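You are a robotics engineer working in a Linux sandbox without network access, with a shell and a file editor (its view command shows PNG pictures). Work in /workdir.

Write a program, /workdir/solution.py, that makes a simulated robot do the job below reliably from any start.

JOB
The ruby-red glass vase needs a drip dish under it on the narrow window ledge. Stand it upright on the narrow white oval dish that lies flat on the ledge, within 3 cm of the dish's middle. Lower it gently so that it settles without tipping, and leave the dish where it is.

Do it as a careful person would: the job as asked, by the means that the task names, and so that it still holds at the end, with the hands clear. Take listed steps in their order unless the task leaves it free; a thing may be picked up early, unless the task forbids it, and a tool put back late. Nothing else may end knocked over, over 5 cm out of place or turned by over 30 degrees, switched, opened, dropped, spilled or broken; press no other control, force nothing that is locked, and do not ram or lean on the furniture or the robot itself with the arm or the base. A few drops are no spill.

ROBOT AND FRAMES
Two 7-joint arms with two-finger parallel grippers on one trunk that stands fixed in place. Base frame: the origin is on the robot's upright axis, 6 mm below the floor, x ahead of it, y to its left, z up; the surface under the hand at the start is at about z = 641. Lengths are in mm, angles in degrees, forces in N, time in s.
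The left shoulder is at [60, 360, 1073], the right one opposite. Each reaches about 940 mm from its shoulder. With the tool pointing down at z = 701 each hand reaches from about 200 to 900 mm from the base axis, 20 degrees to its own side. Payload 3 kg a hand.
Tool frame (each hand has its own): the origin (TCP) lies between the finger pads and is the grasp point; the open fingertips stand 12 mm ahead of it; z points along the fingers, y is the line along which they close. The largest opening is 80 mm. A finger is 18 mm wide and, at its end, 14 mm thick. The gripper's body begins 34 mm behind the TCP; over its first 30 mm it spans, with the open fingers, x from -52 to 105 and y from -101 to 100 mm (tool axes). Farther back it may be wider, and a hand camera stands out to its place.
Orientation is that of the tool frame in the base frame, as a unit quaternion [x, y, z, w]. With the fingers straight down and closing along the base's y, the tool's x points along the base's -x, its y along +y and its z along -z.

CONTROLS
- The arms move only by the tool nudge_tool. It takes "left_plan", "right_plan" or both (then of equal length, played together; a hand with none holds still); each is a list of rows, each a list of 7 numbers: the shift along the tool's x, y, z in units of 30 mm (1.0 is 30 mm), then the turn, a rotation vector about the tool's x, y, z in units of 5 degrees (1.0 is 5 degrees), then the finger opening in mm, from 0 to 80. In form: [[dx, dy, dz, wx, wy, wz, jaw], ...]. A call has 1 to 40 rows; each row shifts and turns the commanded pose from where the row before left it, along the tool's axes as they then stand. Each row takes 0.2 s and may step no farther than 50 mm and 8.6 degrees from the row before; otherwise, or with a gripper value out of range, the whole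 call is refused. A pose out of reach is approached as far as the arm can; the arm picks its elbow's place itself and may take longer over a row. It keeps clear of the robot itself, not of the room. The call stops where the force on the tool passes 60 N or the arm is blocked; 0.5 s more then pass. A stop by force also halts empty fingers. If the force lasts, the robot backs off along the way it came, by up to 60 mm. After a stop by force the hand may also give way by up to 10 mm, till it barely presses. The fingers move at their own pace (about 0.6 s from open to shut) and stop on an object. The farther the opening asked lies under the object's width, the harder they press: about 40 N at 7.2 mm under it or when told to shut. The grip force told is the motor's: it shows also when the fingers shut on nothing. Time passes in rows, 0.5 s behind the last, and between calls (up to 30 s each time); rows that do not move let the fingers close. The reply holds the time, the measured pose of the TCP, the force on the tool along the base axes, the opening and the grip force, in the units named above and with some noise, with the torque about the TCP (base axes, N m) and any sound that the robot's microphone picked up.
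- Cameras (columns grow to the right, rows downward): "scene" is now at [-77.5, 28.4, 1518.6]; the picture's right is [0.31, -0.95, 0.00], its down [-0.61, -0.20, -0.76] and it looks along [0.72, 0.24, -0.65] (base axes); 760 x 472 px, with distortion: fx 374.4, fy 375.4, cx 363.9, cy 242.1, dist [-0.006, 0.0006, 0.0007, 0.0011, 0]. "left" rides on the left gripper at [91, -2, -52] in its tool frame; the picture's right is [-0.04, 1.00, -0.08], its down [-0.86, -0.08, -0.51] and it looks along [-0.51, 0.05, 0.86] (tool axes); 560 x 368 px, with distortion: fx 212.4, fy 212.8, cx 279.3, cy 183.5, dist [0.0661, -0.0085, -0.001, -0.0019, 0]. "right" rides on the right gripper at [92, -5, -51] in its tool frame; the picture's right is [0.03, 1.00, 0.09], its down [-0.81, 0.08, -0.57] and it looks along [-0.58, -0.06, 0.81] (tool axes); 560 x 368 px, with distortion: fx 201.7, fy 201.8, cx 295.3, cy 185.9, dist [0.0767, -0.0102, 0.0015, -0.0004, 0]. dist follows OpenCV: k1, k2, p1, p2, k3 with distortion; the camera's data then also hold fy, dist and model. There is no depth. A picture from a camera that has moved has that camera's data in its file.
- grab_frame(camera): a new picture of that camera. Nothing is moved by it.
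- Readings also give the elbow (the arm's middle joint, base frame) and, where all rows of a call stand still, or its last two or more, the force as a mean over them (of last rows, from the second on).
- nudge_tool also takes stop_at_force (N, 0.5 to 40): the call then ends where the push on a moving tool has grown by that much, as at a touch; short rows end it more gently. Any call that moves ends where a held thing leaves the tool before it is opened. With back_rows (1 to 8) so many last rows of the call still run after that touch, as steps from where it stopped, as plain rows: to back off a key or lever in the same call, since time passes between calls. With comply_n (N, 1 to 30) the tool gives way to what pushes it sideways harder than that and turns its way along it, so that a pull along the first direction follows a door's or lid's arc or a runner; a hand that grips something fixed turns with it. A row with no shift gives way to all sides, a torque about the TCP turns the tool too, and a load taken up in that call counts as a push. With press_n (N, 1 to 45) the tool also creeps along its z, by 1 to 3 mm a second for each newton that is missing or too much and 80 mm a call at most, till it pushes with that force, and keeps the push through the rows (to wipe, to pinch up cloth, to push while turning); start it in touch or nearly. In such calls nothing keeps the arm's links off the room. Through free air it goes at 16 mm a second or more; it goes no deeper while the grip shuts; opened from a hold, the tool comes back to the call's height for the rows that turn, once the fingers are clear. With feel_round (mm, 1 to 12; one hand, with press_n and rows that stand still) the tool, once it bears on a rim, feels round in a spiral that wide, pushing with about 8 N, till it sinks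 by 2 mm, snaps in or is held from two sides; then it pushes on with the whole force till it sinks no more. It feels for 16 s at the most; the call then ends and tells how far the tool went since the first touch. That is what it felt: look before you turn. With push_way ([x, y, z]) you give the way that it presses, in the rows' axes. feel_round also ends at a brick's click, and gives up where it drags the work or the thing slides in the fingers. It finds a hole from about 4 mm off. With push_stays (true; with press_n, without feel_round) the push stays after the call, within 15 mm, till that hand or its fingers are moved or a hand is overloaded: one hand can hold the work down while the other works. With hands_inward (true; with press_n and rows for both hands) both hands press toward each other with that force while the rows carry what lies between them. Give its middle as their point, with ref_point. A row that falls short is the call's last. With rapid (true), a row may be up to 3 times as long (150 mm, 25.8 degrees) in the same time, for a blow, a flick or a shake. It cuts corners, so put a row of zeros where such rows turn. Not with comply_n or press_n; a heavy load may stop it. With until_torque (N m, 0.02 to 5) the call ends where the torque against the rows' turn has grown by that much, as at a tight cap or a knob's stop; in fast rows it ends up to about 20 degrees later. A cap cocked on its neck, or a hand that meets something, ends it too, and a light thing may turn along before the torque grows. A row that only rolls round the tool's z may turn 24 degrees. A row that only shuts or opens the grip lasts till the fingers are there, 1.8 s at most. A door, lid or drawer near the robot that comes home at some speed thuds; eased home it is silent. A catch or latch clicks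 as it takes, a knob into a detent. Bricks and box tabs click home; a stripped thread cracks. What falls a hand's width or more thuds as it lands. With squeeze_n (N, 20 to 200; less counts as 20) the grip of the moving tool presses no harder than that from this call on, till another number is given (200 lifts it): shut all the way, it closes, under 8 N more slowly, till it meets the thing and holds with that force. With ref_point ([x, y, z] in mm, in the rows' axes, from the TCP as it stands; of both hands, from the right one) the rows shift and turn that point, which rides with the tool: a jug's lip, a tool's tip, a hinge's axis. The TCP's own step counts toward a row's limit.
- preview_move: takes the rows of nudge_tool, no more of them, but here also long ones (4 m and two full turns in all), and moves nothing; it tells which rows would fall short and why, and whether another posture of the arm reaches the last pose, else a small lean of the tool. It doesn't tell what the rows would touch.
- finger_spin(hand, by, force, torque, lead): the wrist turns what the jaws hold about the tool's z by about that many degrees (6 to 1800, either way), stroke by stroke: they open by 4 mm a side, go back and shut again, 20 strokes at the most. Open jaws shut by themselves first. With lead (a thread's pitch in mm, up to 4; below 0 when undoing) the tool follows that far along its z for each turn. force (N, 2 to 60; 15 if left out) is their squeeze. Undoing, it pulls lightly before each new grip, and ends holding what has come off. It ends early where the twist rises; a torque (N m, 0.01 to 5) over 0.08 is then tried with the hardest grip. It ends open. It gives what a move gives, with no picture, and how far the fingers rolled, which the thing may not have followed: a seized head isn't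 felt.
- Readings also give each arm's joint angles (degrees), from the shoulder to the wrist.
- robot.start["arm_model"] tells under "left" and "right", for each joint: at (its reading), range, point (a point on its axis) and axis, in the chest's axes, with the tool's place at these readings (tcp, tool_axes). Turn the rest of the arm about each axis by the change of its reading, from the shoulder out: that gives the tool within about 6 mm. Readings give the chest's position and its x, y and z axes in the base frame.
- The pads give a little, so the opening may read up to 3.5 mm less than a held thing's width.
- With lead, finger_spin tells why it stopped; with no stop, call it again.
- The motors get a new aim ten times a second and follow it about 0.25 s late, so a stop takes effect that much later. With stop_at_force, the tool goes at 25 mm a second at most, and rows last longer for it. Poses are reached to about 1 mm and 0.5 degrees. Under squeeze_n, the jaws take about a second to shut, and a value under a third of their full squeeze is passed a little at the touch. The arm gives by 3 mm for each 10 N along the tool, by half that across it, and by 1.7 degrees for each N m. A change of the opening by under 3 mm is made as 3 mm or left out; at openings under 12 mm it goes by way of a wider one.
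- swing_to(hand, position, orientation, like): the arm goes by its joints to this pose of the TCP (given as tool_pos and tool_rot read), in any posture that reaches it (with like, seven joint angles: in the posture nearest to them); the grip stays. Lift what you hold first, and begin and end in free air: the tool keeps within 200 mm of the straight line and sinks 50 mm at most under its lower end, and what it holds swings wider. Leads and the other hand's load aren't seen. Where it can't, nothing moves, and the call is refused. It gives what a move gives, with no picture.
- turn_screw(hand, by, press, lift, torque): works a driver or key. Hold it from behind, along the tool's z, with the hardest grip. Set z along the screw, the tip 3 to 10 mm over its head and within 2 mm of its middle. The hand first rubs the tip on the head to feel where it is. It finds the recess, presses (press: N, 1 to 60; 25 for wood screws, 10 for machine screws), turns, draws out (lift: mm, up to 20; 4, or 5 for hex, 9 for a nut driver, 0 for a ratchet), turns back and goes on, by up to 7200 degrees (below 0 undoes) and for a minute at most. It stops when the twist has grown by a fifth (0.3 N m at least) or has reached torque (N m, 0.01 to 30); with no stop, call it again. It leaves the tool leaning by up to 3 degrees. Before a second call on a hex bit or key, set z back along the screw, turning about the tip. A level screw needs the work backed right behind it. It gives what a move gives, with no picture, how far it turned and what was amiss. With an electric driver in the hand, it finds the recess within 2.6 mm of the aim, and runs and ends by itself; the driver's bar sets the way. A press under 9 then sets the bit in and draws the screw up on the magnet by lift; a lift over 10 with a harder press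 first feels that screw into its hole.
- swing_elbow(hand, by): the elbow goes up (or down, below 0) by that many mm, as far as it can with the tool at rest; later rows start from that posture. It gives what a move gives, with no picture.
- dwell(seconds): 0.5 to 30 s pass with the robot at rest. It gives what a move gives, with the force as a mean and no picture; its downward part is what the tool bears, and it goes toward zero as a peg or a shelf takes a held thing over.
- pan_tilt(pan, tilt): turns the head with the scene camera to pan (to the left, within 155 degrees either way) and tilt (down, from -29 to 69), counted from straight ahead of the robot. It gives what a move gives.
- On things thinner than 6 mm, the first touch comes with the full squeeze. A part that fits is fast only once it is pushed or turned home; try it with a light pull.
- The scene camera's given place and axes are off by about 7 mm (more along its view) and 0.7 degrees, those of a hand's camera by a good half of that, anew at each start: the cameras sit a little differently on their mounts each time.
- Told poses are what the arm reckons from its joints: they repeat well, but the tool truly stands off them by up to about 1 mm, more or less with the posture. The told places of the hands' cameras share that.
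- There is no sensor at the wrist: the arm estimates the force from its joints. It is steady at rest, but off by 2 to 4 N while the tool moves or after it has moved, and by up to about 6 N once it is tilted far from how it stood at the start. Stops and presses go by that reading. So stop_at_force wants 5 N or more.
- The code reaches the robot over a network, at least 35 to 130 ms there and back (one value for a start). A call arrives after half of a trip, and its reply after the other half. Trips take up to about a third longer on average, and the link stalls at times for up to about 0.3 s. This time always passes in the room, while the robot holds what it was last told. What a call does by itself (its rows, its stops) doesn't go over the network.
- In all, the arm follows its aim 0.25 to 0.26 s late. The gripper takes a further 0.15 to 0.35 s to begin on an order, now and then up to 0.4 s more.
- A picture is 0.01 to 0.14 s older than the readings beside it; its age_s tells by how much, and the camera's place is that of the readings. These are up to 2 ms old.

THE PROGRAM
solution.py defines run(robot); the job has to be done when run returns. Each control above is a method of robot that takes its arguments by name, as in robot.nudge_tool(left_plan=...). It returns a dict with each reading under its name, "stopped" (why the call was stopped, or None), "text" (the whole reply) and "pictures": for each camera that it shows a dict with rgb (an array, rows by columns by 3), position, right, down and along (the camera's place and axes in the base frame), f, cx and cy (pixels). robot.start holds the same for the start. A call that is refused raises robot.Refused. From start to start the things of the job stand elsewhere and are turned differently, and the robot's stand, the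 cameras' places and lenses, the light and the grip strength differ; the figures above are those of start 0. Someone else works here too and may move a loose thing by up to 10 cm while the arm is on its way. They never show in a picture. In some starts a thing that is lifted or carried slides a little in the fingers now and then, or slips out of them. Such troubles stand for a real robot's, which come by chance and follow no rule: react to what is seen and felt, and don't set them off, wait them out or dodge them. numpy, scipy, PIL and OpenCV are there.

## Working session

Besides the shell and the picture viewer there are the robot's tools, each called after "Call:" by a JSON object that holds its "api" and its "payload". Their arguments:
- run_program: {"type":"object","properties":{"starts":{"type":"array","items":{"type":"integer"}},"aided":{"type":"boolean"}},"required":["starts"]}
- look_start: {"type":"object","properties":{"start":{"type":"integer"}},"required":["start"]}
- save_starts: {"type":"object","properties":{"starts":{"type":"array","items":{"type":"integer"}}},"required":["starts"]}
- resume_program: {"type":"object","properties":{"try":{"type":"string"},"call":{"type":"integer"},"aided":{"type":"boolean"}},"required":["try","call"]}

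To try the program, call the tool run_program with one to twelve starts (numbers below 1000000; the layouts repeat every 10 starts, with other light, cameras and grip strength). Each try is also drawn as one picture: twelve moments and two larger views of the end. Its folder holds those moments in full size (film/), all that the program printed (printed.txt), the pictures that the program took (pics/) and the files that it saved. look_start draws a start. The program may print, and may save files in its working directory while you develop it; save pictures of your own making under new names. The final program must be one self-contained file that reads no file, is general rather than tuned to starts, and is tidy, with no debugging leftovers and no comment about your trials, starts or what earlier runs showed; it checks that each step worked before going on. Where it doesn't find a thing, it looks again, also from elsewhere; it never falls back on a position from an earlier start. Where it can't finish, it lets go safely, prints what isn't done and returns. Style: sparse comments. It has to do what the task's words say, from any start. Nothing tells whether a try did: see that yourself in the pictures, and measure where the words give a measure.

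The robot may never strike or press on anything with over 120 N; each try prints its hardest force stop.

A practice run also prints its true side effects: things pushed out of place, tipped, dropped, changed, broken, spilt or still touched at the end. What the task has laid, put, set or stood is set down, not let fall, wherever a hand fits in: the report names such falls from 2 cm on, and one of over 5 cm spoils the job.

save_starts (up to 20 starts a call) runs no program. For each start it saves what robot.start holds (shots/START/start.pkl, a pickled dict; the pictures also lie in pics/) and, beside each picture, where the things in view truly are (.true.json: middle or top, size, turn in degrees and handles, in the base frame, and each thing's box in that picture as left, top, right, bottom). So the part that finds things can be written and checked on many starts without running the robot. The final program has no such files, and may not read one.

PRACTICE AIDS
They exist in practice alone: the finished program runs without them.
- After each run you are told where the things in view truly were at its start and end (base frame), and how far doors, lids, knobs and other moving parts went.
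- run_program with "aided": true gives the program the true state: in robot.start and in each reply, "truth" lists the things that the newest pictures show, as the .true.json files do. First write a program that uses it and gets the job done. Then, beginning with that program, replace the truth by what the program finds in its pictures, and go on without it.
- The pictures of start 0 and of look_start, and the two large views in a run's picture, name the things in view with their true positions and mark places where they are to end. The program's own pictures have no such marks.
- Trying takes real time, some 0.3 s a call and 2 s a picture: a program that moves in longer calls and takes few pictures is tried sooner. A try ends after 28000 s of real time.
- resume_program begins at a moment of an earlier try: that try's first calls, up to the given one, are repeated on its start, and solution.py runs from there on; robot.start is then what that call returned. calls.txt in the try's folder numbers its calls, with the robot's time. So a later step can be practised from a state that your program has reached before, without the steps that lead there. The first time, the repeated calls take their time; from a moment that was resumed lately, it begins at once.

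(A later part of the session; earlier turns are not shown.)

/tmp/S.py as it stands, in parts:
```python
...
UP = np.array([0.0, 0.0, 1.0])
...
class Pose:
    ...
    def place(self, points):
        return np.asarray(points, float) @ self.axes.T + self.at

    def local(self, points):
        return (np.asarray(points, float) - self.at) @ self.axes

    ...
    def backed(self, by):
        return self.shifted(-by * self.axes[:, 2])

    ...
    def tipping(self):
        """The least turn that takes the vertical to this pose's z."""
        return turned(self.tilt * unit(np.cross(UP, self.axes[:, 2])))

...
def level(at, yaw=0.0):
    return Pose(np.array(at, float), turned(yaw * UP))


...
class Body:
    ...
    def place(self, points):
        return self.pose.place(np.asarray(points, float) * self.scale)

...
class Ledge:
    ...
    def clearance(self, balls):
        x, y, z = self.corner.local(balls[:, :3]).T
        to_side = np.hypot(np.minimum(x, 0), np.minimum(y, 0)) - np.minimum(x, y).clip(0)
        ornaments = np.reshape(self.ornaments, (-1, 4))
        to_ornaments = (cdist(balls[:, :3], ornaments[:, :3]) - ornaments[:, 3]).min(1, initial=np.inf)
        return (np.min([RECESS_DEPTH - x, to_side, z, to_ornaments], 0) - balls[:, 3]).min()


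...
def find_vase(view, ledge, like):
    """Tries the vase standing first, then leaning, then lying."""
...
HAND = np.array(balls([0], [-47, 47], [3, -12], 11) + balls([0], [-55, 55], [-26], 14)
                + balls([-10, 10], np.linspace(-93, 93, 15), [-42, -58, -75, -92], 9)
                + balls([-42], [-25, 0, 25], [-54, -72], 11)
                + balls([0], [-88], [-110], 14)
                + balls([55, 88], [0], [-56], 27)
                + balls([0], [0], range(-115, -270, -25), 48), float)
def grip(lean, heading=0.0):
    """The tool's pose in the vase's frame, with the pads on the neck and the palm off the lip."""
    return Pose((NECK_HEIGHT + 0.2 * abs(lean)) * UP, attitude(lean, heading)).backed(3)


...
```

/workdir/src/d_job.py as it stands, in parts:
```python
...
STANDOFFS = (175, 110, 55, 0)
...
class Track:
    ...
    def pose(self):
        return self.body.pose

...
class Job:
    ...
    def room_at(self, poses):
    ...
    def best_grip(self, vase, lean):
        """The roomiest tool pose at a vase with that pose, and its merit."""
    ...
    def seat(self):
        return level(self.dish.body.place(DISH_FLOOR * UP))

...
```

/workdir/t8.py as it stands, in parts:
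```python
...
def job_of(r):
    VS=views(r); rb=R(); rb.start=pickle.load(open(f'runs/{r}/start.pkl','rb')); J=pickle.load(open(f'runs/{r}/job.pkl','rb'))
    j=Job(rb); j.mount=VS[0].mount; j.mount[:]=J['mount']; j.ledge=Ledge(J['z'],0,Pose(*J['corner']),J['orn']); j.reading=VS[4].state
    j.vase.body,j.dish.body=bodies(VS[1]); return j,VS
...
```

Call:
{"api": "run_program", "payload": {"starts": [50,51,53,56,57,58,59], "aided": true}}

```text
start 50: the program ran to its end; ended at 79 s after 60 calls; force stops 0; side effects: none; picture: runs/008_start50/film.png
truly, at the start (base frame, mm): ruby vase middle [606.0, -26.0, 708.0], turned 140.0 degrees; sandwich dish middle [583.0, 180.0, 651.0], turned -142.0 degrees; carved candlestick middle [533.0, -341.0, 754.0], turned -177.0 degrees; yeast tab of the shopping reminder middle [485.0, 537.0, 1110.0], turned to 0.0 degrees (shut 0.0, open 150.0); show plate middle [644.0, -327.0, 732.0], turned -97.0 degrees; vinegar tab of the shopping reminder middle [485.0, 537.0, 1146.0], turned to 0.0 degrees (shut 0.0, open 150.0); plate easel middle [626.0, -325.0, 701.0], turned -97.0 degrees
truly, at the end (base frame, mm): ruby vase middle [583.0, 179.0, 713.0], turned 138.0 degrees; sandwich dish middle [583.0, 180.0, 651.0], turned -143.0 degrees; cut glass vase middle [609.0, -638.0, 720.0], turned -127.0 degrees; hydrangea posy middle [626.0, -802.0, 754.0], turned -177.0 degrees; carved candlestick middle [533.0, -341.0, 754.0], turned -177.0 degrees; ramekin middle [562.0, -701.0, 662.0], turned -92.0 degrees; nectarine middle [285.0, -839.0, 651.0], turned 11.0 degrees
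truly, parts that move: yeast tab of the shopping reminder turns from 0 (shut) to 150 (open) degrees: 0 at the start, 0 to 0 on the way, 0 at the end; vinegar tab of the shopping reminder turns from 0 (shut) to 150 (open) degrees: 0 at the start, 0 to 0 on the way, 0 at the end; radiator bleed knob turns from 0 (shut) to 90 (open) degrees: -0 at the start, -0 to -0 on the way, -0 at the end
scenario ('blip', 95)
Done: the vase stands 1 mm from the dish's middle.

start 51: the program ran to its end; ended at 240 s after 153 calls; force stops 1, the hardest at 60 N; side effects: none; picture: runs/008_start51/film.png
truly, at the start (base frame, mm): ruby vase middle [579.0, -192.0, 706.0], turned 79.0 degrees; sandwich dish middle [667.0, 245.0, 649.0], turned -171.0 degrees; carved candlestick middle [545.0, -361.0, 762.0], turned -178.0 degrees; show plate middle [658.0, -340.0, 731.0], turned -103.0 degrees; plate easel middle [640.0, -336.0, 699.0], turned -103.0 degrees; posy vase middle [650.0, -514.0, 684.0], turned 129.0 degrees
truly, at the end (base frame, mm): ruby vase middle [669.0, 166.0, 727.0], turned 77.0 degrees; sandwich dish middle [666.0, 245.0, 649.0], turned -171.0 degrees; hydrangea posy middle [597.0, -811.0, 753.0], turned 177.0 degrees; carved candlestick middle [545.0, -361.0, 762.0], turned -178.0 degrees; cut glass vase middle [618.0, -653.0, 718.0], turned -159.0 degrees; ramekin middle [547.0, -711.0, 660.0], turned -141.0 degrees; posy vase middle [650.0, -514.0, 684.0], turned 129.0 degrees; nectarine middle [253.0, -824.0, 630.0], turned 5.0 degrees
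truly, parts that move: radiator bleed knob turns from 0 (shut) to 90 (open) degrees: -0 at the start, -0 to -0 on the way, -0 at the end
scenario ('drop', 75)
Setback: the vase slipped out of the fingers.
Setback: stopped in row 6 (left hand): the force on the tool changed by as much as was asked; the commanded pose now lies on the row's line, as far along as the tool got.
Setback: stopped in row 6 (left hand): the force on the tool changed by as much as was asked; the commanded pose now lies on the row's line, as far along as the tool got.
Setback: stopped in row 6 (left hand): the force on the tool changed by as much as was asked; the commanded pose now lies on the row's line, as far along as the tool got.
Setback: stopped in row 6 (left hand): the force on the tool changed by as much as was asked; the commanded pose now lies on the row's line, as far along as the tool got.
Setback: stopped in row 6 (left hand): the force on the tool passed its limit at 60 N (the readings are from after the stop); the commanded pose is now the measured one.
Setback: stopped in row 6 (left hand): the force on the tool changed by as much as was asked; the commanded pose now lies on the row's line, as far along as the tool got.
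Setback: stopped in row 6 (left hand): the force on the tool changed by as much as was asked; the commanded pose now lies on the row's line, as far along as the tool got.
Setback: stopped in row 6 (left hand): the force on the tool changed by as much as was asked; the commanded pose now lies on the row's line, as far along as the tool got.
Setback: stopped in row 1 (left hand): the force on the tool changed by as much as was asked; the commanded pose now lies on the row's line, as far along as the tool got.
Not done: the vase does not stand on the dish.

start 53: the program ran to its end; ended at 83 s after 49 calls; force stops 0; side effects: red jar tipped; picture: runs/008_start53/film.png
truly, at the start (base frame, mm): ruby vase middle [549.0, 15.0, 707.0], turned -180.0 degrees; sandwich dish middle [564.0, 212.0, 649.0], turned -20.0 degrees; show plate middle [599.0, -353.0, 731.0], turned -102.0 degrees; carved candlestick middle [488.0, -357.0, 768.0], turned 178.0 degrees; plate easel middle [581.0, -349.0, 700.0], turned -102.0 degrees
truly, at the end (base frame, mm): ruby vase middle [548.0, -86.0, 677.0], turned 171.0 degrees; sandwich dish middle [564.0, 212.0, 649.0], turned -20.0 degrees; hydrangea posy middle [540.0, -824.0, 753.0], turned 178.0 degrees; cut glass vase middle [546.0, -654.0, 719.0], turned 138.0 degrees; carved candlestick middle [488.0, -357.0, 768.0], turned 178.0 degrees; ramekin middle [481.0, -705.0, 660.0], turned -92.0 degrees; posy vase middle [594.0, -524.0, 685.0], turned -153.0 degrees; show plate middle [599.0, -353.0, 731.0], turned -102.0 degrees; flower vase middle [546.0, -828.0, 692.0], turned 178.0 degrees
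truly, parts that move: radiator bleed knob turns from 0 (shut) to 90 (open) degrees: -0 at the start, -0 to -0 on the way, -0 at the end
scenario ('tip', 55, -380, 40)
Setback: test tip.
Setback: the vase lies where the hand can't stand it up.
Setback: the vase lies where the hand can't stand it up.
Setback: the vase lies where the hand can't stand it up.
Setback: the vase lies where the hand can't stand it up.
Setback: the vase lies where the hand can't stand it up.
Setback: the vase lies where the hand can't stand it up.
Setback: the vase lies where the hand can't stand it up.
Setback: the vase lies where the hand can't stand it up.
Setback: the vase lies where the hand can't stand it up.
Not done: the vase does not stand on the dish.

start 56: the program ran to its end; ended at 180 s after 125 calls; force stops 0; side effects: none; picture: runs/008_start56/film.png
truly, at the start (base frame, mm): ruby vase middle [558.0, 55.0, 703.0], turned 70.0 degrees; sandwich dish middle [518.0, 286.0, 645.0], turned 12.0 degrees; carved candlestick middle [537.0, -258.0, 746.0], turned -174.0 degrees; show plate middle [646.0, -237.0, 727.0], turned -94.0 degrees; plate easel middle [628.0, -236.0, 696.0], turned -94.0 degrees
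truly, at the end (base frame, mm): ruby vase middle [520.0, 285.0, 708.0], turned 110.0 degrees; sandwich dish middle [519.0, 286.0, 645.0], turned 12.0 degrees; hydrangea posy middle [660.0, -712.0, 749.0], turned -174.0 degrees; carved candlestick middle [537.0, -258.0, 746.0], turned -174.0 degrees; nectarine middle [323.0, -772.0, 641.0], turned 14.0 degrees; nectarine middle [332.0, -855.0, 687.0], turned -159.0 degrees; nectarine middle [251.0, -780.0, 641.0], turned 61.0 degrees; nectarine middle [261.0, -863.0, 687.0], turned 155.0 degrees; cut glass vase middle [650.0, -541.0, 715.0], turned 138.0 degrees; nectarine middle [367.0, -830.0, 641.0], turned -32.0 degrees; ramekin middle [602.0, -630.0, 656.0], turned -48.0 degrees; nectarine middle [294.0, -838.0, 641.0], turned 108.0 degrees
truly, parts that move: radiator bleed knob turns from 0 (shut) to 90 (open) degrees: -0 at the start, -0 to -0 on the way, -0 at the end
scenario ('drop', 85)
Setback: the vase slipped out of the fingers.
Setback: stopped in row 2 (left hand): the arm was blocked; the commanded pose is now the measured one.
Setback: the vase isn't where it was.
Done: the vase stands 1 mm from the dish's middle.

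start 57: the program ran to its end; ended at 95 s after 55 calls; force stops 0; side effects: red jar tipped; picture: runs/008_start57/film.png
truly, at the start (base frame, mm): ruby vase middle [595.0, -172.0, 710.0], turned -62.0 degrees; sandwich dish middle [646.0, 149.0, 653.0], turned 90.0 degrees; carved candlestick middle [537.0, -453.0, 763.0], turned 175.0 degrees; show plate middle [649.0, -455.0, 734.0], turned -105.0 degrees; plate easel middle [631.0, -450.0, 703.0], turned -105.0 degrees; syrup tab of the shopping reminder middle [611.0, 423.0, 1221.0], turned to 0.0 degrees (shut 0.0, open 150.0); sugar tab of the shopping reminder middle [611.0, 423.0, 1258.0], turned to 0.0 degrees (shut 0.0, open 150.0); soda tab of the shopping reminder middle [611.0, 423.0, 1294.0], turned to 0.0 degrees (shut 0.0, open 150.0)
truly, at the end (base frame, mm): ruby vase middle [628.0, -26.0, 680.0], turned -5.0 degrees; sandwich dish middle [646.0, 150.0, 653.0], turned 90.0 degrees; carved candlestick middle [537.0, -453.0, 763.0], turned 175.0 degrees; cut glass vase middle [585.0, -751.0, 722.0], turned -163.0 degrees; show plate middle [649.0, -455.0, 734.0], turned -105.0 degrees; hydrangea posy middle [564.0, -923.0, 756.0], turned 175.0 degrees; posy vase middle [651.0, -633.0, 688.0], turned 163.0 degrees
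truly, parts that move: syrup tab of the shopping reminder turns from 0 (shut) to 150 (open) degrees: 0 at the start, 0 to 0 on the way, 0 at the end; sugar tab of the shopping reminder turns from 0 (shut) to 150 (open) degrees: 0 at the start, 0 to 0 on the way, 0 at the end; soda tab of the shopping reminder turns from 0 (shut) to 150 (open) degrees: 0 at the start, 0 to 0 on the way, 0 at the end; soap tab of the shopping reminder turns from 0 (shut) to 150 (open) degrees: 150 at the start, 150 to 150 on the way, 150 at the end; radiator bleed knob turns from 0 (shut) to 90 (open) degrees: -0 at the start, -0 to -0 on the way, -0 at the end
scenario ('drop', 70)
Setback: the vase slipped out of the fingers.
Setback: the vase lies where the hand can't stand it up.
Setback: the vase lies where the hand can't stand it up.
Setback: the vase lies where the hand can't stand it up.
Setback: the vase lies where the hand can't stand it up.
Setback: the vase lies where the hand can't stand it up.
Setback: the vase lies where the hand can't stand it up.
Setback: the vase lies where the hand can't stand it up.
Setback: the vase lies where the hand can't stand it up.
Setback: the vase lies where the hand can't stand it up.
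Not done: the vase does not stand on the dish.

start 58: the program ran to its end; ended at 274 s after 200 calls; force stops 0; side effects: red jar tipped; picture: runs/008_start58/film.png
truly, at the start (base frame, mm): ruby vase middle [553.0, -141.0, 712.0], turned -137.0 degrees; sandwich dish middle [629.0, 151.0, 654.0], turned -42.0 degrees; carved candlestick middle [518.0, -409.0, 759.0], turned 175.0 degrees; show plate middle [630.0, -410.0, 736.0], turned -105.0 degrees; plate easel middle [612.0, -405.0, 704.0], turned -105.0 degrees; vinegar tab of the shopping reminder middle [589.0, 468.0, 1150.0], turned to 0.0 degrees (shut 0.0, open 150.0); tea tab of the shopping reminder middle [589.0, 468.0, 1186.0], turned to 0.0 degrees (shut 0.0, open 150.0); posy vase middle [634.0, -597.0, 689.0], turned 126.0 degrees
truly, at the end (base frame, mm): sandwich dish middle [629.0, 151.0, 654.0], turned -42.0 degrees; carved candlestick middle [518.0, -409.0, 759.0], turned 175.0 degrees; cut glass vase middle [574.0, -723.0, 724.0], turned 123.0 degrees; hydrangea posy middle [547.0, -878.0, 758.0], turned 175.0 degrees; posy vase middle [634.0, -597.0, 689.0], turned 126.0 degrees; ramekin middle [522.0, -778.0, 665.0], turned -137.0 degrees; show plate middle [630.0, -410.0, 736.0], turned -105.0 degrees
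truly, parts that move: vinegar tab of the shopping reminder turns from 0 (shut) to 150 (open) degrees: 0 at the start, 0 to 0 on the way, 0 at the end; tea tab of the shopping reminder turns from 0 (shut) to 150 (open) degrees: 0 at the start, 0 to 0 on the way, 0 at the end; radiator bleed knob turns from 0 (shut) to 90 (open) degrees: -0 at the start, -0 to -0 on the way, -0 at the end
scenario ('drop', 60)
Setback: the vase slipped out of the fingers.
Setback: the vase is nowhere to be seen.
Setback: the vase is nowhere to be seen.
Setback: the vase is nowhere to be seen.
Setback: the vase is nowhere to be seen.
Setback: the left hand fell short.
Setback: the vase is nowhere to be seen.
Setback: the left hand fell short.
Setback: the vase is nowhere to be seen.
Setback: the left hand fell short.
Not done: the vase does not stand on the dish.

start 59: the program ran to its end; ended at 93 s after 54 calls; force stops 0; side effects: red jar tipped; red jar was dropped, not set down; picture: runs/008_start59/film.png
truly, at the start (base frame, mm): ruby vase middle [637.0, -243.0, 702.0], turned 160.0 degrees; sandwich dish middle [592.0, -30.0, 645.0], turned -25.0 degrees; carved candlestick middle [519.0, -368.0, 749.0], turned 150.0 degrees; show plate middle [627.0, -402.0, 726.0], turned -100.0 degrees; yeast tab of the shopping reminder middle [513.0, 470.0, 1103.0], turned to 0.0 degrees (shut 0.0, open 150.0); plate easel middle [609.0, -398.0, 695.0], turned -100.0 degrees; vinegar tab of the shopping reminder middle [513.0, 470.0, 1140.0], turned to 0.0 degrees (shut 0.0, open 150.0); posy vase middle [641.0, -578.0, 680.0], turned -134.0 degrees; radiator bleed knob middle [440.0, 83.0, 477.0], turned to -0.0 degrees (shut 0.0, open 90.0)
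truly, at the end (base frame, mm): ruby vase middle [585.0, -192.0, 672.0], turned -173.0 degrees; sandwich dish middle [592.0, -30.0, 645.0], turned -25.0 degrees; carved candlestick middle [519.0, -368.0, 749.0], turned 150.0 degrees; cut glass vase middle [593.0, -710.0, 714.0], turned 173.0 degrees; hydrangea posy middle [595.0, -868.0, 748.0], turned -148.0 degrees
truly, parts that move: yeast tab of the shopping reminder turns from 0 (shut) to 150 (open) degrees: 0 at the start, 0 to 0 on the way, 0 at the end; vinegar tab of the shopping reminder turns from 0 (shut) to 150 (open) degrees: 0 at the start, 0 to 0 on the way, 0 at the end; radiator bleed knob turns from 0 (shut) to 90 (open) degrees: -0 at the start, -0 to -0 on the way, -0 at the end
scenario ('drop', 80)
Setback: the vase slipped out of the fingers.
Setback: the vase lies where the hand can't stand it up.
Setback: the vase lies where the hand can't stand it up.
Setback: the vase lies where the hand can't stand it up.
Setback: the vase lies where the hand can't stand it up.
Setback: the vase lies where the hand can't stand it up.
Setback: the vase lies where the hand can't stand it up.
Setback: the vase lies where the hand can't stand it up.
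Setback: the vase lies where the hand can't stand it up.
Setback: the vase lies where the hand can't stand it up.
Not done: the vase does not stand on the dish.
```

```bash
cd /workdir && grep -n "set_jaw" runs/008_start51/log.txt | head -4 | cut -c1-100; awk 'NR>=88 && NR<=150' runs/008_start51/log.txt | sed 's/, (.sand.*//; s/ dish (.*held/ held/; s/stopped in row \([0-9]*\).*/STOP \1/' | cut -c1-170; grep -B12 -A4 "limit at 60" runs/008_start51/log.txt | sed 's/, (.sand.*//; s/ dish (.*held/ held/; s/stopped in row \([0-9]*\).*/STOP \1/' | cut -c1-170
```

```text
39:45.3 pick_up/set_jaw [579.5, -192.4, 751.3] F[1.2, -2.3, -1.2] gap 54.4 19.9 q[28, 66, 29, 71, -4
77:72.0 carry/set_jaw [651.2, 171.2, 777.9] F[2.5, -2.2, -1.2] gap 79.9 0.1 q[-12, 42, 28, 113, -46,
      est vase ([655.7, 167.4, 642.3], 0.0) held None lean 8 z 637.3
83.5 approach [640.0, 167.3, 865.8] F[0.5, -1.2, -0.4] gap 79.9 0.0 q[-19, 31, 37, 118, -38, 34, 42] None
  #20 look approach [('ruby', [652.0, 168.0, 727.0], 0, 659.0)
      est vase ([655.9, 168.0, 642.3], 0.0) held None lean 8 z 637.3
86.5 approach [648.1, 168.6, 811.7] F[0.7, -2.8, -0.1] gap 79.9 0.0 q[-14, 38, 32, 114, -42, 30, 44] None
  #21 look approach [('ruby', [652.0, 168.0, 727.0], 0, 659.0)
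      est vase ([654.0, 167.7, 642.3], 0.0) held None lean 8 z 637.3
89.8 approach [654.1, 167.7, 762.4] F[1.9, -3.1, 1.5] gap 79.9 0.1 q[-10, 45, 26, 111, -46, 26, 47] STOP 6
94.2 let_go/back_off [639.6, 168.7, 855.4] F[-0.3, -3.7, -0.4] gap 79.9 0.0 q[-16, 32, 34, 118, -37, 32, 41] None
  #22 look search [('ruby', [654.0, 167.0, 727.0], 0, 659.0)
      est vase ([658.7, 166.6, 642.3], 0.0) held None lean 8 z 637.3
96.1 approach/travel [640.5, 168.0, 953.1] F[3.0, -1.9, -2.2] gap 79.9 0.0 q[-24, 21, 44, 118, -26, 41, 33] None
96.9 approach/travel [633.4, 167.8, 952.5] F[3.7, -2.6, -0.9] gap 79.9 0.0 q[-24, 20, 44, 119, -25, 41, 33] None
97.7 approach/travel [633.5, 167.2, 929.9] F[2.4, -3.0, -1.8] gap 79.9 0.0 q[-22, 23, 42, 119, -28, 39, 35] None
  #23 look approach [('ruby', [654.0, 167.0, 727.0], 0, 659.0)
      est vase ([658.0, 166.4, 642.3], 0.0) held None lean 8 z 637.3
101.0 approach [642.9, 167.5, 866.5] F[1.9, -2.6, -1.9] gap 79.9 0.0 q[-18, 31, 37, 117, -36, 34, 40] None
  #24 look approach [('ruby', [654.0, 167.0, 727.0], 0, 659.0)
      est vase ([658.5, 166.7, 642.3], 0.0) held None lean 8 z 637.3
104.0 approach [650.4, 167.8, 810.6] F[0.7, -3.4, -1.1] gap 79.9 0.1 q[-13, 38, 31, 114, -42, 30, 43] None
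  #25 look approach [('ruby', [654.0, 167.0, 727.0], 0, 659.0)
      est vase ([656.6, 166.6, 642.3], 0.0) held None lean 8 z 637.3
107.3 approach [657.2, 166.3, 762.3] F[2.0, -1.4, -0.6] gap 79.9 0.0 q[-9, 45, 26, 110, -45, 27, 46] STOP 6
111.7 let_go/back_off [642.4, 167.2, 855.6] F[3.9, -2.9, -2.4] gap 79.9 0.1 q[-15, 32, 33, 117, -36, 33, 40] None
  #26 look search [('ruby', [656.0, 167.0, 727.0], 0, 659.0)
      est vase ([660.0, 167.2, 642.3], 0.0) held None lean 8 z 637.3
113.6 approach/travel [642.2, 167.0, 952.0] F[1.7, -4.0, -1.3] gap 79.9 0.0 q[-22, 21, 42, 117, -25, 41, 33] None
114.4 approach/travel [635.1, 168.4, 952.5] F[2.2, -2.7, -0.8] gap 79.9 0.0 q[-23, 20, 43, 119, -24, 41, 32] None
115.2 approach/travel [635.2, 167.7, 930.2] F[2.3, -4.4, -2.1] gap 79.9 0.0 q[-21, 22, 41, 120, -27, 38, 34] None
  #27 look approach [('ruby', [656.0, 167.0, 727.0], 0, 659.0)
      est vase ([660.1, 166.7, 642.3], 0.0) held None lean 8 z 637.3
118.5 approach [644.6, 168.3, 865.7] F[2.7, -1.6, -0.8] gap 79.9 0.0 q[-15, 31, 34, 117, -34, 33, 39] None
  #28 look approach [('ruby', [656.0, 167.0, 727.0], 0, 659.0)
      est vase ([660.6, 166.9, 642.3], 0.0) held None lean 8 z 637.3
121.5 approach [652.8, 167.2, 811.3] F[1.7, -3.3, -0.6] gap 79.9 0.1 q[-12, 38, 30, 114, -41, 30, 43] None
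  #29 look approach [('ruby', [656.0, 167.0, 727.0], 0, 659.0)
      est vase ([658.5, 167.3, 642.3], 0.0) held None lean 8 z 637.3
124.8 approach [657.9, 167.2, 762.6] F[2.4, -1.1, 0.6] gap 79.9 0.1 q[-8, 45, 25, 110, -44, 26, 45] STOP 6
129.1 let_go/back_off [644.4, 168.6, 856.2] F[0.9, -2.9, -1.6] gap 79.9 0.1 q[-15, 32, 33, 117, -35, 32, 39] None
  #30 look search [('ruby', [657.0, 166.0, 727.0], 0, 659.0)
      est vase ([661.7, 166.6, 642.3], 0.0) held None lean 8 z 637.3
131.2 approach/travel [644.9, 168.5, 952.0] F[0.4, -2.8, -0.2] gap 79.9 0.0 q[-22, 22, 42, 117, -25, 41, 32] None
132.0 approach/travel [637.3, 168.3, 951.9] F[1.2, -2.1, -0.9] gap 79.9 0.1 q[-22, 20, 42, 119, -24, 41, 32] None
132.8 approach/travel [636.2, 166.9, 931.2] F[2.4, -3.1, -0.2] gap 79.9 0.0 q[-21, 22, 40, 119, -27, 38, 34] None
  #31 look approach [('ruby', [657.0, 166.0, 727.0], 0, 659.0)
      est vase ([661.0, 166.3, 642.3], 0.0) held None lean 8 z 637.3
136.2 approach [645.5, 168.0, 866.0] F[0.7, -2.3, -0.3] gap 79.9 0.1 q[-15, 31, 34, 117, -34, 33, 39] None
  #32 look approach [('ruby', [657.0, 166.0, 727.0], 0, 659.0)
      est vase ([661.8, 166.9, 642.3], 0.0) held None lean 8 z 637.3
139.2 approach [653.3, 167.5, 811.2] F[2.2, -2.5, -0.8] gap 79.9 0.0 q[-12, 38, 29, 114, -40, 30, 43] None
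  #33 look approach [('ruby', [657.0, 166.0, 727.0], 0, 659.0)
      est vase ([659.7, 166.6, 642.3], 0.0) held None lean 8 z 637.3
142.4 approach [659.8, 166.5, 762.6] F[2.1, -1.6, 0.2] gap 79.9 0.0 q[-8, 45, 25, 110, -43, 27, 45] STOP 6
146.8 let_go/back_off [645.7, 166.8, 855.2] F[2.4, -1.8, -1.2] gap 79.9 0.0 q[-14, 32, 32, 117, -35, 32, 40] None
  #34 look search [('ruby', [660.0, 167.0, 727.0], 0, 659.0)
      est vase ([663.7, 167.1, 642.3], 0.0) held None lean 8 z 637.3
148.8 approach/travel [645.7, 167.5, 952.8] F[0.7, -1.9, -1.1] gap 79.9 0.0 q[-21, 22, 41, 117, -25, 42, 32] None
149.6 approach/travel [639.4, 169.3, 952.2] F[2.2, -1.9, -0.4] gap 79.9 0.1 q[-22, 20, 42, 118, -24, 40, 32] None
150.4 approach/travel [638.2, 166.8, 930.8] F[0.3, -2.4, 0.4] gap 79.9 0.0 q[-20, 23, 40, 119, -26, 39, 34] None
  #35 look approach [('ruby', [660.0, 167.0, 727.0], 0, 659.0)
      est vase ([664.4, 166.9, 642.3], 0.0) held None lean 8 z 637.3
153.8 approach [649.7, 168.7, 865.1] F[2.8, -2.1, -1.1] gap 79.9 0.1 q[-15, 31, 33, 116, -34, 33, 38] None
  #36 look approach [('ruby', [660.0, 167.0, 727.0], 0, 659.0)
      est vase ([663.7, 167.1, 642.3], 0.0) held None lean 8 z 637.3
148.8 approach/travel [645.7, 167.5, 952.8] F[0.7, -1.9, -1.1] gap 79.9 0.0 q[-21, 22, 41, 117, -25, 42, 32] None
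149.6 approach/travel [639.4, 169.3, 952.2] F[2.2, -1.9, -0.4] gap 79.9 0.1 q[-22, 20, 42, 118, -24, 40, 32] None
150.4 approach/travel [638.2, 166.8, 930.8] F[0.3, -2.4, 0.4] gap 79.9 0.0 q[-20, 23, 40, 119, -26, 39, 34] None
  #35 look approach [('ruby', [660.0, 167.0, 727.0], 0, 659.0)
      est vase ([664.4, 166.9, 642.3], 0.0) held None lean 8 z 637.3
153.8 approach [649.7, 168.7, 865.1] F[2.8, -2.1, -1.1] gap 79.9 0.1 q[-15, 31, 33, 116, -34, 33, 38] None
  #36 look approach [('ruby', [660.0, 167.0, 727.0], 0, 659.0)
      est vase ([664.5, 167.0, 642.3], 0.0) held None lean 8 z 637.3
156.8 approach [656.1, 167.6, 811.4] F[2.9, -3.0, 0.6] gap 79.9 0.0 q[-11, 38, 29, 113, -39, 30, 42] None
  #37 look approach [('ruby', [660.0, 167.0, 727.0], 0, 659.0)
      est vase ([662.5, 167.0, 642.3], 0.0) held None lean 8 z 637.3
159.8 approach [661.3, 167.4, 762.4] F[-0.5, -1.3, 0.2] gap 79.9 0.0 q[-8, 45, 24, 110, -42, 26, 44] STOP 6
164.2 let_go/back_off [647.9, 168.5, 855.9] F[2.3, -2.7, -2.6] gap 79.9 0.0 q[-14, 32, 32, 117, -34, 32, 39] None
  #38 look search [('ruby', [661.0, 167.0, 727.0], 0, 659.0)
      est vase ([665.3, 167.1, 642.3], 0.0) held None lean 8 z 637.3
166.3 approach/travel [648.0, 168.6, 953.0] F[2.6, -2.9, -0.3] gap 79.9 0.0 q[-20, 22, 40, 116, -24, 42, 32] None
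```

View /workdir/runs/008_start51/film.png

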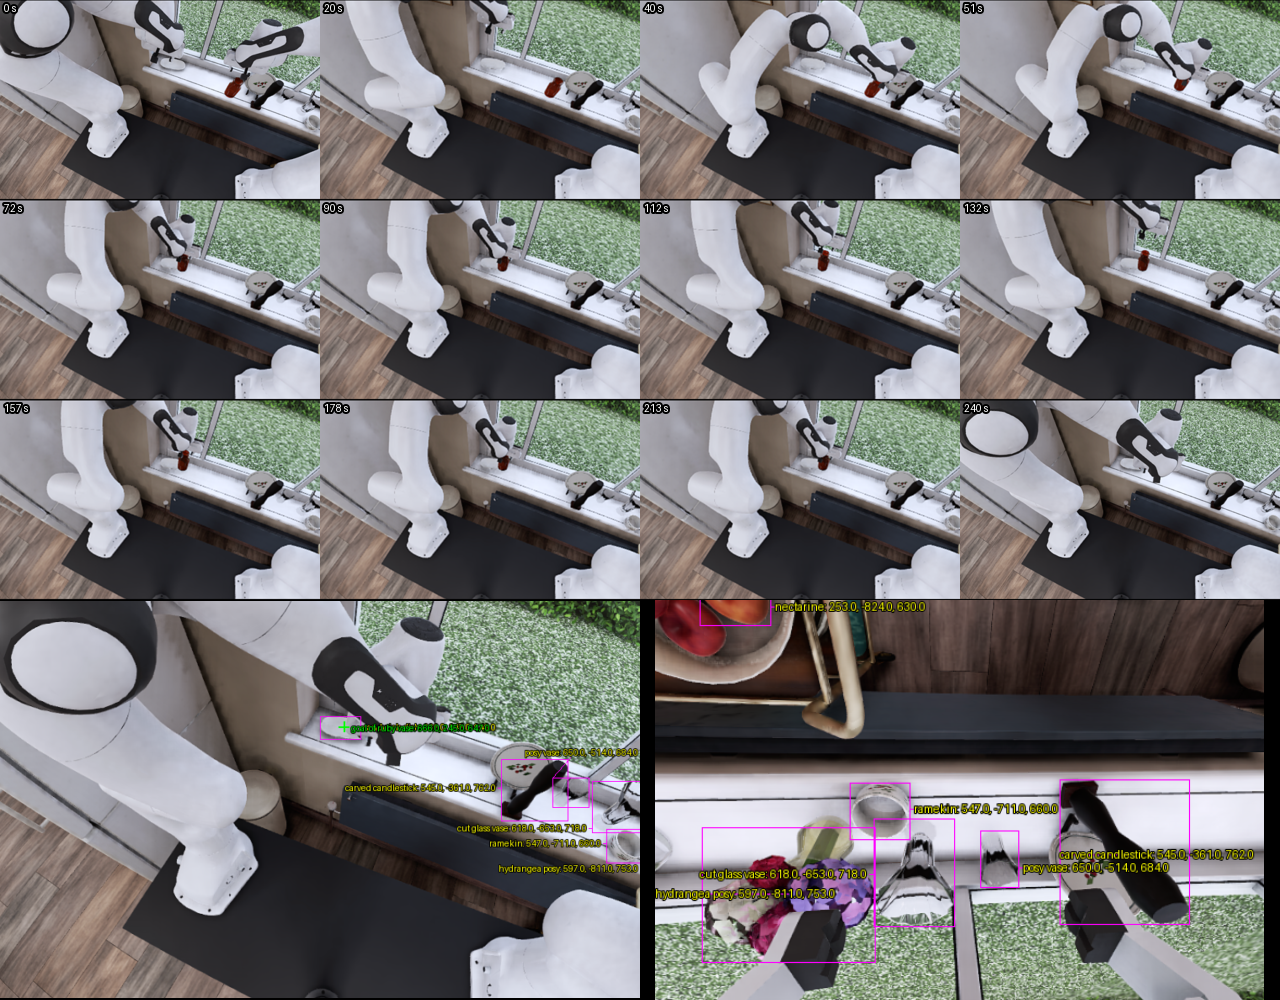

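```bash
cd /workdir && cat > t12.py <<'E'
from t8 import *
for r in ('008_start53','008_start57','008_start59'):
    j,VS=job_of(r); v=[v for v in VS if 'search' in v.tag][-1]; j.reading=v.state; b=j.vase.body=find_vase(v,j.ledge,j.vase.body); c=j.ledge.corner
    print(r,c.local(b.place(67.6*UP)),c.axes.T@b.pose.axes[:,2],b.place(67.6*UP),v.T['ruby vase']['centre'],c.local(j.seat().at))
    x,y,_=c.local(b.place(70*UP)); spot=level(c.place([x,y,0])); easy=c@grip(8)
    for lean in (-65,-80,80,65,48):
        fr=Pose(b.pose.at,b.pose.tipping()@c.axes); row=[]
        for h in range(-180,180,9):
            t=fr@grip(lean,h)
            if t.axes[2,2]>-.5: continue
            hand=j.ledge.clearance(np.column_stack([t.place(HAND[:,:3]),HAND[:,3]]))
            row.append(((c.axes.T@t.axes[:,2])[0],f'{hand:.0f}/{j.room_at([t.backed(k) for k in STANDOFFS]):.0f}'))
        print('  ',lean,'spot',round(j.best_grip(spot,lean)[1],0),' '.join(f'{a:.2f}:{s}' for a,s in sorted(row) if a>-.1))
print(j.arm.limits)
E
python3 t12.py; sed 's/, (.sand.*//; s/ dish (.*held/ held/; s/stopped in row \([0-9]*\).*/STOP \1/' runs/008_start58/log.txt | grep -A14 "carry/set_jaw" | cut -c1-150;  grep "look_from" runs/008_start58/log.txt | grep -v "#" | sed 's/ F\[.*q\[/ q[/' | awk 'NR%7==0' | cut -c1-120; echo; sed 's/, (.sand.*//; s/ dish (.*held/ held/; s/stopped in row \([0-9]*\).*/STOP \1/' runs/008_start56/log.txt | grep -A75 "carry/set_jaw" | grep -v "est vase" | cut -c1-135 | head -52
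```

```text
008_start53 [  45.02 -464.71   35.33] [-0.08 -1.   -0.01] [549.27 -88.29 672.34] [548.0, -86.0, 677.0] [  46.64 -164.06    7.22]
   -65 spot 13.0 -0.03:19/-inf 0.11:20/-inf 0.25:13/-inf 0.39:6/-inf 0.51:-1/-inf 0.63:-8/-inf 0.73:-22/-inf
   -80 spot -inf -0.06:17/7 0.10:20/20 0.25:12/12 0.40:5/5 0.53:-1/-1 0.66:-7/-inf 0.76:-18/-inf 0.85:-32/-inf
   80 spot 14.0 -0.06:17/8 0.10:20/20 0.25:12/12 0.40:5/5 0.53:-1/-1 0.66:-7/-7 0.76:-18/-18 0.85:-32/-32
   65 spot 21.0 -0.03:19/-inf 0.11:20/20 0.25:13/12 0.39:6/5 0.51:-1/-1 0.63:-8/-8 0.73:-22/-22
   48 spot 23.0 0.00:-22/-inf 0.12:-37/-inf 0.23:-32/-inf 0.34:-14/-inf 0.45:-1/-inf 0.54:-15/-15
008_start57 [  44.9  -306.58   35.43] [ 0.07 -1.   -0.06] [628.67 -29.06 677.6 ] [628.0, -26.0, 680.0] [  45.08 -127.68    5.4 ]
   -65 spot -inf 0.04:15/-inf 0.18:10/-inf 0.32:3/-inf 0.44:-4/-inf 0.56:-12/-inf 0.66:-26/-inf
   -80 spot -inf -0.09:4/-inf 0.06:16/-inf 0.22:10/-inf 0.36:3/-inf 0.50:-4/-inf 0.63:-10/-inf 0.73:-22/-inf
   80 spot -inf -0.09:5/-10 0.06:16/17 0.22:10/10 0.36:3/2 0.50:-4/-4 0.63:-10/-10 0.73:-22/-22
   65 spot 18.0 0.04:15/-inf 0.18:10/10 0.32:3/3 0.44:-4/-4 0.56:-12/-12 0.66:-26/-26
   48 spot 23.0 0.01:14/-inf 0.12:10/-inf 0.23:3/-inf 0.34:-5/-inf 0.43:-20/-inf
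008_start59 [  65.22 -527.88   32.18] [ 0.14 -0.99 -0.03] [ 590.49 -201.1   664.8 ] [585.0, -192.0, 672.0] [  65.24 -356.77    6.95]
   -65 spot -2.0 -0.05:-31/-inf 0.09:-29/-inf 0.22:-63/-inf 0.35:-73/-inf 0.47:-56/-inf 0.58:-45/-inf 0.67:-36/-inf
   -80 spot -inf -0.02:-22/-inf 0.13:-17/-inf 0.28:-27/-inf 0.42:-24/-inf 0.55:-13/-inf 0.67:-16/-inf 0.77:-31/-inf
   80 spot -inf -0.02:-13/-inf 0.13:-9/-inf 0.28:-27/-inf 0.42:-24/-inf 0.55:-13/-inf 0.67:-16/-inf 0.77:-31/-inf
   65 spot 3.0 -0.05:-19/-inf 0.09:-29/-inf 0.22:-63/-inf 0.35:-73/-inf 0.47:-56/-inf 0.58:-45/-inf 0.67:-36/-inf
   48 spot 22.0 -0.09:-28/-inf 0.02:-18/-inf 0.14:-32/-inf 0.24:-49/-inf 0.34:-66/-inf
[[-164.  -99. -164.    6. -164.  -33. -209.]
 [ 164.   99.  164.  174.  164.  179.  119.]]
64.8 carry/set_jaw [614.6, 91.6, 784.9] F[0.2, -1.5, 0.0] gap 80.0 0.2 q[27, 36, -1, 116, -6, 21, 26] None
      est vase ([552.8, -141.2, 643.3], 0.0) held ([614.2, 92.7, 671.1], 0.6) lean 8 z 643.3
65.6 carry [614.6, 91.6, 784.8] F[0.1, -1.5, -0.2] gap 80.0 0.2 q[27, 36, -1, 116, -6, 21, 26] None
      est vase ([552.8, -141.2, 643.3], 0.0) held None lean 8 z 643.3
69.4 let_go/back_off [603.6, 92.6, 862.6] F[0.7, -1.1, -0.2] gap 79.7 0.0 q[27, 25, 0, 121, -5, 28, 25] None
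  #17 look search [('ruby', [42.0, 485.0, 47.0], 89, -4.0)
70.9 search/<genexpr>/look_from/travel [602.7, 93.2, 958.7] F[0.0, -1.7, 0.4] gap 79.7 0.1 q[26, 14, 0, 120, -4, 39, 24] None
73.3 search/<genexpr>/look_from/travel [389.8, 228.5, 956.8] F[0.4, -1.2, -0.7] gap 79.7 0.0 q[24, -25, -2, 164, -2, 38, 9] None
  #18 look search/<genexpr>/look_from [('ruby', [-79.0, 450.0, 47.0], 89, -8.0)
75.3 search/<genexpr>/look_from/travel [389.5, 59.7, 957.8] F[1.1, -1.2, 0.3] gap 79.7 0.0 q[26, -8, 18, 147, 0, 40, 58] None
  #19 look search/<genexpr>/look_from [('ruby', [-79.0, 450.0, 47.0], 89, -8.0)
77.3 search/<genexpr>/look_from/travel [389.5, -119.7, 959.2] F[1.7, -1.1, 2.0] gap 79.7 0.1 q[33, 14, 24, 120, -11, 46, 59] None
  #20 look search/<genexpr>/look_from [('ruby', [-79.0, 450.0, 47.0], 89, -8.0)
79.3 search/<genexpr>/look_from/travel [390.6, -269.8, 957.7] F[1.0, -0.3, 0.5] gap 79.7 0.1 q[46, 36, 21, 86, -18, 60, 73] None
  #21 look search/<genexpr>/look_from [('ruby', [-79.0, 450.0, 47.0], 89, -8.0)
73.3 search/<genexpr>/look_from/travel [389.8, 228.5, 956.8] q[24, -25, -2, 164, -2, 38, 9] None
91.9 search/<genexpr>/look_from/travel [330.5, -200.5, 958.6] q[92, 22, -29, 109, 10, 51, 79] None
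111.7 search/<genexpr>/look_from/travel [410.1, -39.3, 959.2] q[101, 9, -52, 130, 6, 44, 65] None
132.9 search/<genexpr>/look_from/travel [330.3, 132.2, 957.6] q[88, -37, -52, 161, -41, 49, 50] None
153.5 search/<genexpr>/look_from/travel [328.7, 299.7, 961.0] q[56, -62, -52, 172, -52, 66, 55] None
170.0 search/<genexpr>/look_from/travel [388.9, -270.1, 958.7] q[97, 44, -45, 85, 30, 63, 47] None
190.8 search/<genexpr>/look_from/travel [390.2, -119.5, 958.7] q[107, 21, -53, 120, 20, 48, 37] None
209.8 search/<genexpr>/look_from/travel [390.2, 59.2, 957.2] q[109, -18, -67, 145, -29, 45, 79] None
228.6 search/<genexpr>/look_from/travel [388.7, 230.2, 959.2] q[95, -81, -73, 157, -73, 87, 58] None
249.4 search/<genexpr>/look_from/travel [330.5, -199.6, 958.4] q[113, 30, -53, 109, 26, 55, 68] None
270.4 search/<genexpr>/look_from/travel [409.7, -40.5, 959.1] q[159, -17, -108, 129, -27, 48, 88] None

58.4 carry/set_jaw [531.7, 201.9, 775.4] F[-0.5, 2.0, -1.4] gap 80.1 0.0 q[-2, 27, 15, 137, -46, 12, 62] None
59.1 carry [531.7, 201.9, 775.3] F[-0.6, 2.0, -1.5] gap 80.1 0.0 q[-2, 27, 15, 137, -46, 12, 62] None
62.9 let_go/back_off [520.6, 201.2, 852.4] F[0.8, 2.7, -1.9] gap 80.1 0.1 q[-12, 14, 28, 144, -29, 19, 48] None
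  #15 look search [('ruby', [536.0, 77.0, 673.0], 89, 623.0)
66.6 stand_up/approach/travel [520.5, 200.6, 948.4] F[1.2, 1.9, -2.0] gap 80.1 0.1 q[-16, -3, 36, 144, -3, 31, 29] None
70.6 stand_up/approach/travel [485.9, -96.4, 947.5] F[-1.0, 1.0, -3.2] gap 80.1 0.0 q[30, 46, 41, 82, -58, 104, -1] None
72.5 stand_up/approach/travel [486.8, -96.0, 793.7] F[-1.7, 1.1, -2.2] gap 80.1 0.0 q[32, 60, 36, 79, -63, 95, 6] None
  #16 look stand_up/approach [('ruby', [536.0, 77.0, 673.0], 89, 623.0)
77.4 stand_up/approach [504.4, -50.5, 751.8] F[-1.6, 0.8, -1.7] gap 80.1 0.0 q[28, 61, 34, 86, -66, 89, 8] None
  #17 look stand_up/approach [('ruby', [536.0, 77.0, 673.0], 89, 623.0)
81.9 stand_up/approach [522.0, -12.9, 712.6] F[-2.4, 0.8, -1.0] gap 80.1 0.1 q[25, 62, 31, 88, -69, 84, 9] None
  #18 look stand_up/approach [('ruby', [536.0, 77.0, 673.0], 89, 623.0)
86.5 stand_up/approach [535.1, 24.7, 676.9] F[-0.9, 0.3, -1.5] gap 80.1 0.0 q[23, 64, 28, 90, -72, 80, 10] None
  #19 look stand_up/approach [('ruby', [536.0, 77.0, 673.0], 89, 623.0)
88.3 stand_up/approach [535.0, 25.3, 675.5] F[-0.9, 0.5, -2.1] gap 80.1 0.1 q[22, 65, 30, 90, -72, 81, 10] None
89.7 stand_up/pick_up/set_jaw [535.8, 25.3, 675.3] F[-1.0, 0.3, -2.9] gap 54.9 60.3 q[22, 65, 30, 90, -72, 81, 10] None
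91.2 stand_up/pick_up [536.2, 24.7, 689.1] F[-1.9, 1.3, -6.7] gap 54.9 60.4 q[22, 63, 30, 91, -72, 81, 10] None
92.1 stand_up [534.1, 24.1, 696.2] F[-1.8, 1.5, -6.7] gap 54.9 60.5 q[22, 62, 30, 92, -72, 81, 9] None
93.7 stand_up [542.1, 16.2, 717.6] F[-1.9, 0.8, -4.7] gap 54.9 60.3 q[16, 56, 32, 99, -72, 70, 18] None
95.2 stand_up [547.9, 17.1, 736.3] F[-1.6, 1.8, -5.5] gap 54.9 60.0 q[9, 51, 35, 106, -76, 59, 28] None
96.8 stand_up [549.6, 20.9, 752.7] F[-1.7, 1.3, -5.6] gap 54.9 59.7 q[4, 46, 35, 113, -81, 46, 38] None
98.4 stand_up [549.4, 32.3, 767.4] F[-0.9, 1.3, -5.9] gap 54.9 60.3 q[0, 42, 34, 118, -92, 34, 55] None
100.0 stand_up [546.8, 45.1, 774.8] F[-0.4, 2.0, -4.1] gap 54.9 59.4 q[-4, 41, 33, 121, -110, 24, 78] None
101.5 stand_up [540.3, 59.3, 777.5] F[-0.8, 1.5, -3.8] gap 54.9 59.7 q[-16, 44, 42, 124, -138, 27, 105] None
103.1 stand_up [532.6, 76.1, 775.2] F[-1.3, 1.3, -3.6] gap 54.9 60.3 q[-34, 56, 55, 130, -158, 36, 116] None
104.3 stand_up/let_go/put_back [530.8, 74.4, 774.1] F[-0.9, 2.3, -3.4] gap 54.9 59.6 q[-36, 58, 56, 131, -158, 38, 113] STOP 4
105.7 stand_up/let_go/set_jaw [530.5, 74.0, 774.3] F[-1.1, 2.1, -0.7] gap 80.1 0.1 q[-36, 58, 56, 131, -158, 38, 113] None
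107.2 stand_up/let_go/back_off [519.7, 79.9, 785.7] F[-1.1, 1.7, -2.9] gap 80.1 0.0 q[-40, 58, 59, 134, -157, 39, 110] STOP 3
  #20 look stand_up/search [('ruby', [546.0, 67.0, 703.0], 0, 635.0)
108.5 approach/travel [519.5, 79.2, 789.3] F[-2.2, 1.7, -2.6] gap 80.1 0.2 q[-40, 58, 60, 134, -156, 39, 110] STOP 2
111.6 let_go/back_off [477.8, 102.5, 831.5] F[-0.1, 0.6, -2.5] gap 80.1 0.1 q[-57, 63, 70, 147, -152, 44, 98] None
  #21 look search [('ruby', [546.0, 67.0, 703.0], 0, 635.0)
113.5 approach/travel [477.9, 102.2, 948.5] F[-2.8, 1.4, -3.8] gap 80.1 0.0 q[-69, 54, 90, 151, -130, 38, 89] None
115.5 approach/travel [527.6, 82.5, 949.1] F[-1.0, 2.4, -1.3] gap 80.1 0.0 q[-51, 50, 86, 128, -63, 57, 32] None
116.3 approach/travel [527.8, 82.1, 920.4] F[-0.9, 3.4, 1.3] gap 80.1 0.1 q[-48, 50, 82, 129, -66, 54, 34] None
  #22 look approach [('ruby', [546.0, 67.0, 703.0], 0, 635.0)
119.6 approach [533.1, 76.4, 858.2] F[0.9, 1.1, 0.6] gap 80.1 0.0 q[-41, 54, 72, 126, -73, 50, 37] None
  #23 look approach [('ruby', [546.0, 67.0, 703.0], 0, 635.0)
122.7 approach [539.0, 72.4, 801.4] F[-0.4, 2.5, 0.0] gap 80.1 0.0 q[-35, 58, 64, 123, -79, 46, 40] None
  #24 look approach [('ruby', [508.0, 150.0, 703.0], 0, 635.0)
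127.9 let_go/back_off [533.5, 77.2, 853.2] F[0.5, 2.3, -0.5] gap 80.1 0.0 q[-41, 54, 71, 126, -73, 49, 37] None
  #25 look search [('ruby', [508.0, 150.0, 703.0], 0, 635.0)
131.2 search/<genexpr>/look_from/travel [533.3, 77.7, 948.6] F[1.0, 2.9, -2.0] gap 80.1 0.0 q[-49, 50, 85, 127, -62, 57, 32] None
133.2 search/<genexpr>/look_from/travel [390.7, 230.1, 948.0] F[0.7, 0.3, 0.2] gap 80.1 0.0 q[-95, 54, 111, 159, -60, 62, 49] None
  #26 look search/<genexpr>/look_from [('ruby', [508.0, 150.0, 703.0], 0, 635.0)
135.2 approach/travel [482.3, 148.1, 947.8] F[0.1, 2.6, -1.6] gap 80.1 0.1 q[-68, 36, 96, 141, -56, 51, 73] None
136.0 approach/travel [481.8, 147.9, 921.4] F[0.1, 1.9, -1.3] gap 80.1 0.0 q[-64, 36, 90, 142, -60, 48, 76] None
  #27 look approach [('ruby', [508.0, 150.0, 703.0], 0, 635.0)
139.3 approach [492.5, 148.3, 856.6] F[0.4, 2.8, 0.6] gap 80.1 0.0 q[-50, 37, 72, 140, -69, 41, 81] None
  #28 look approach [('ruby', [508.0, 150.0, 703.0], 0, 635.0)
```

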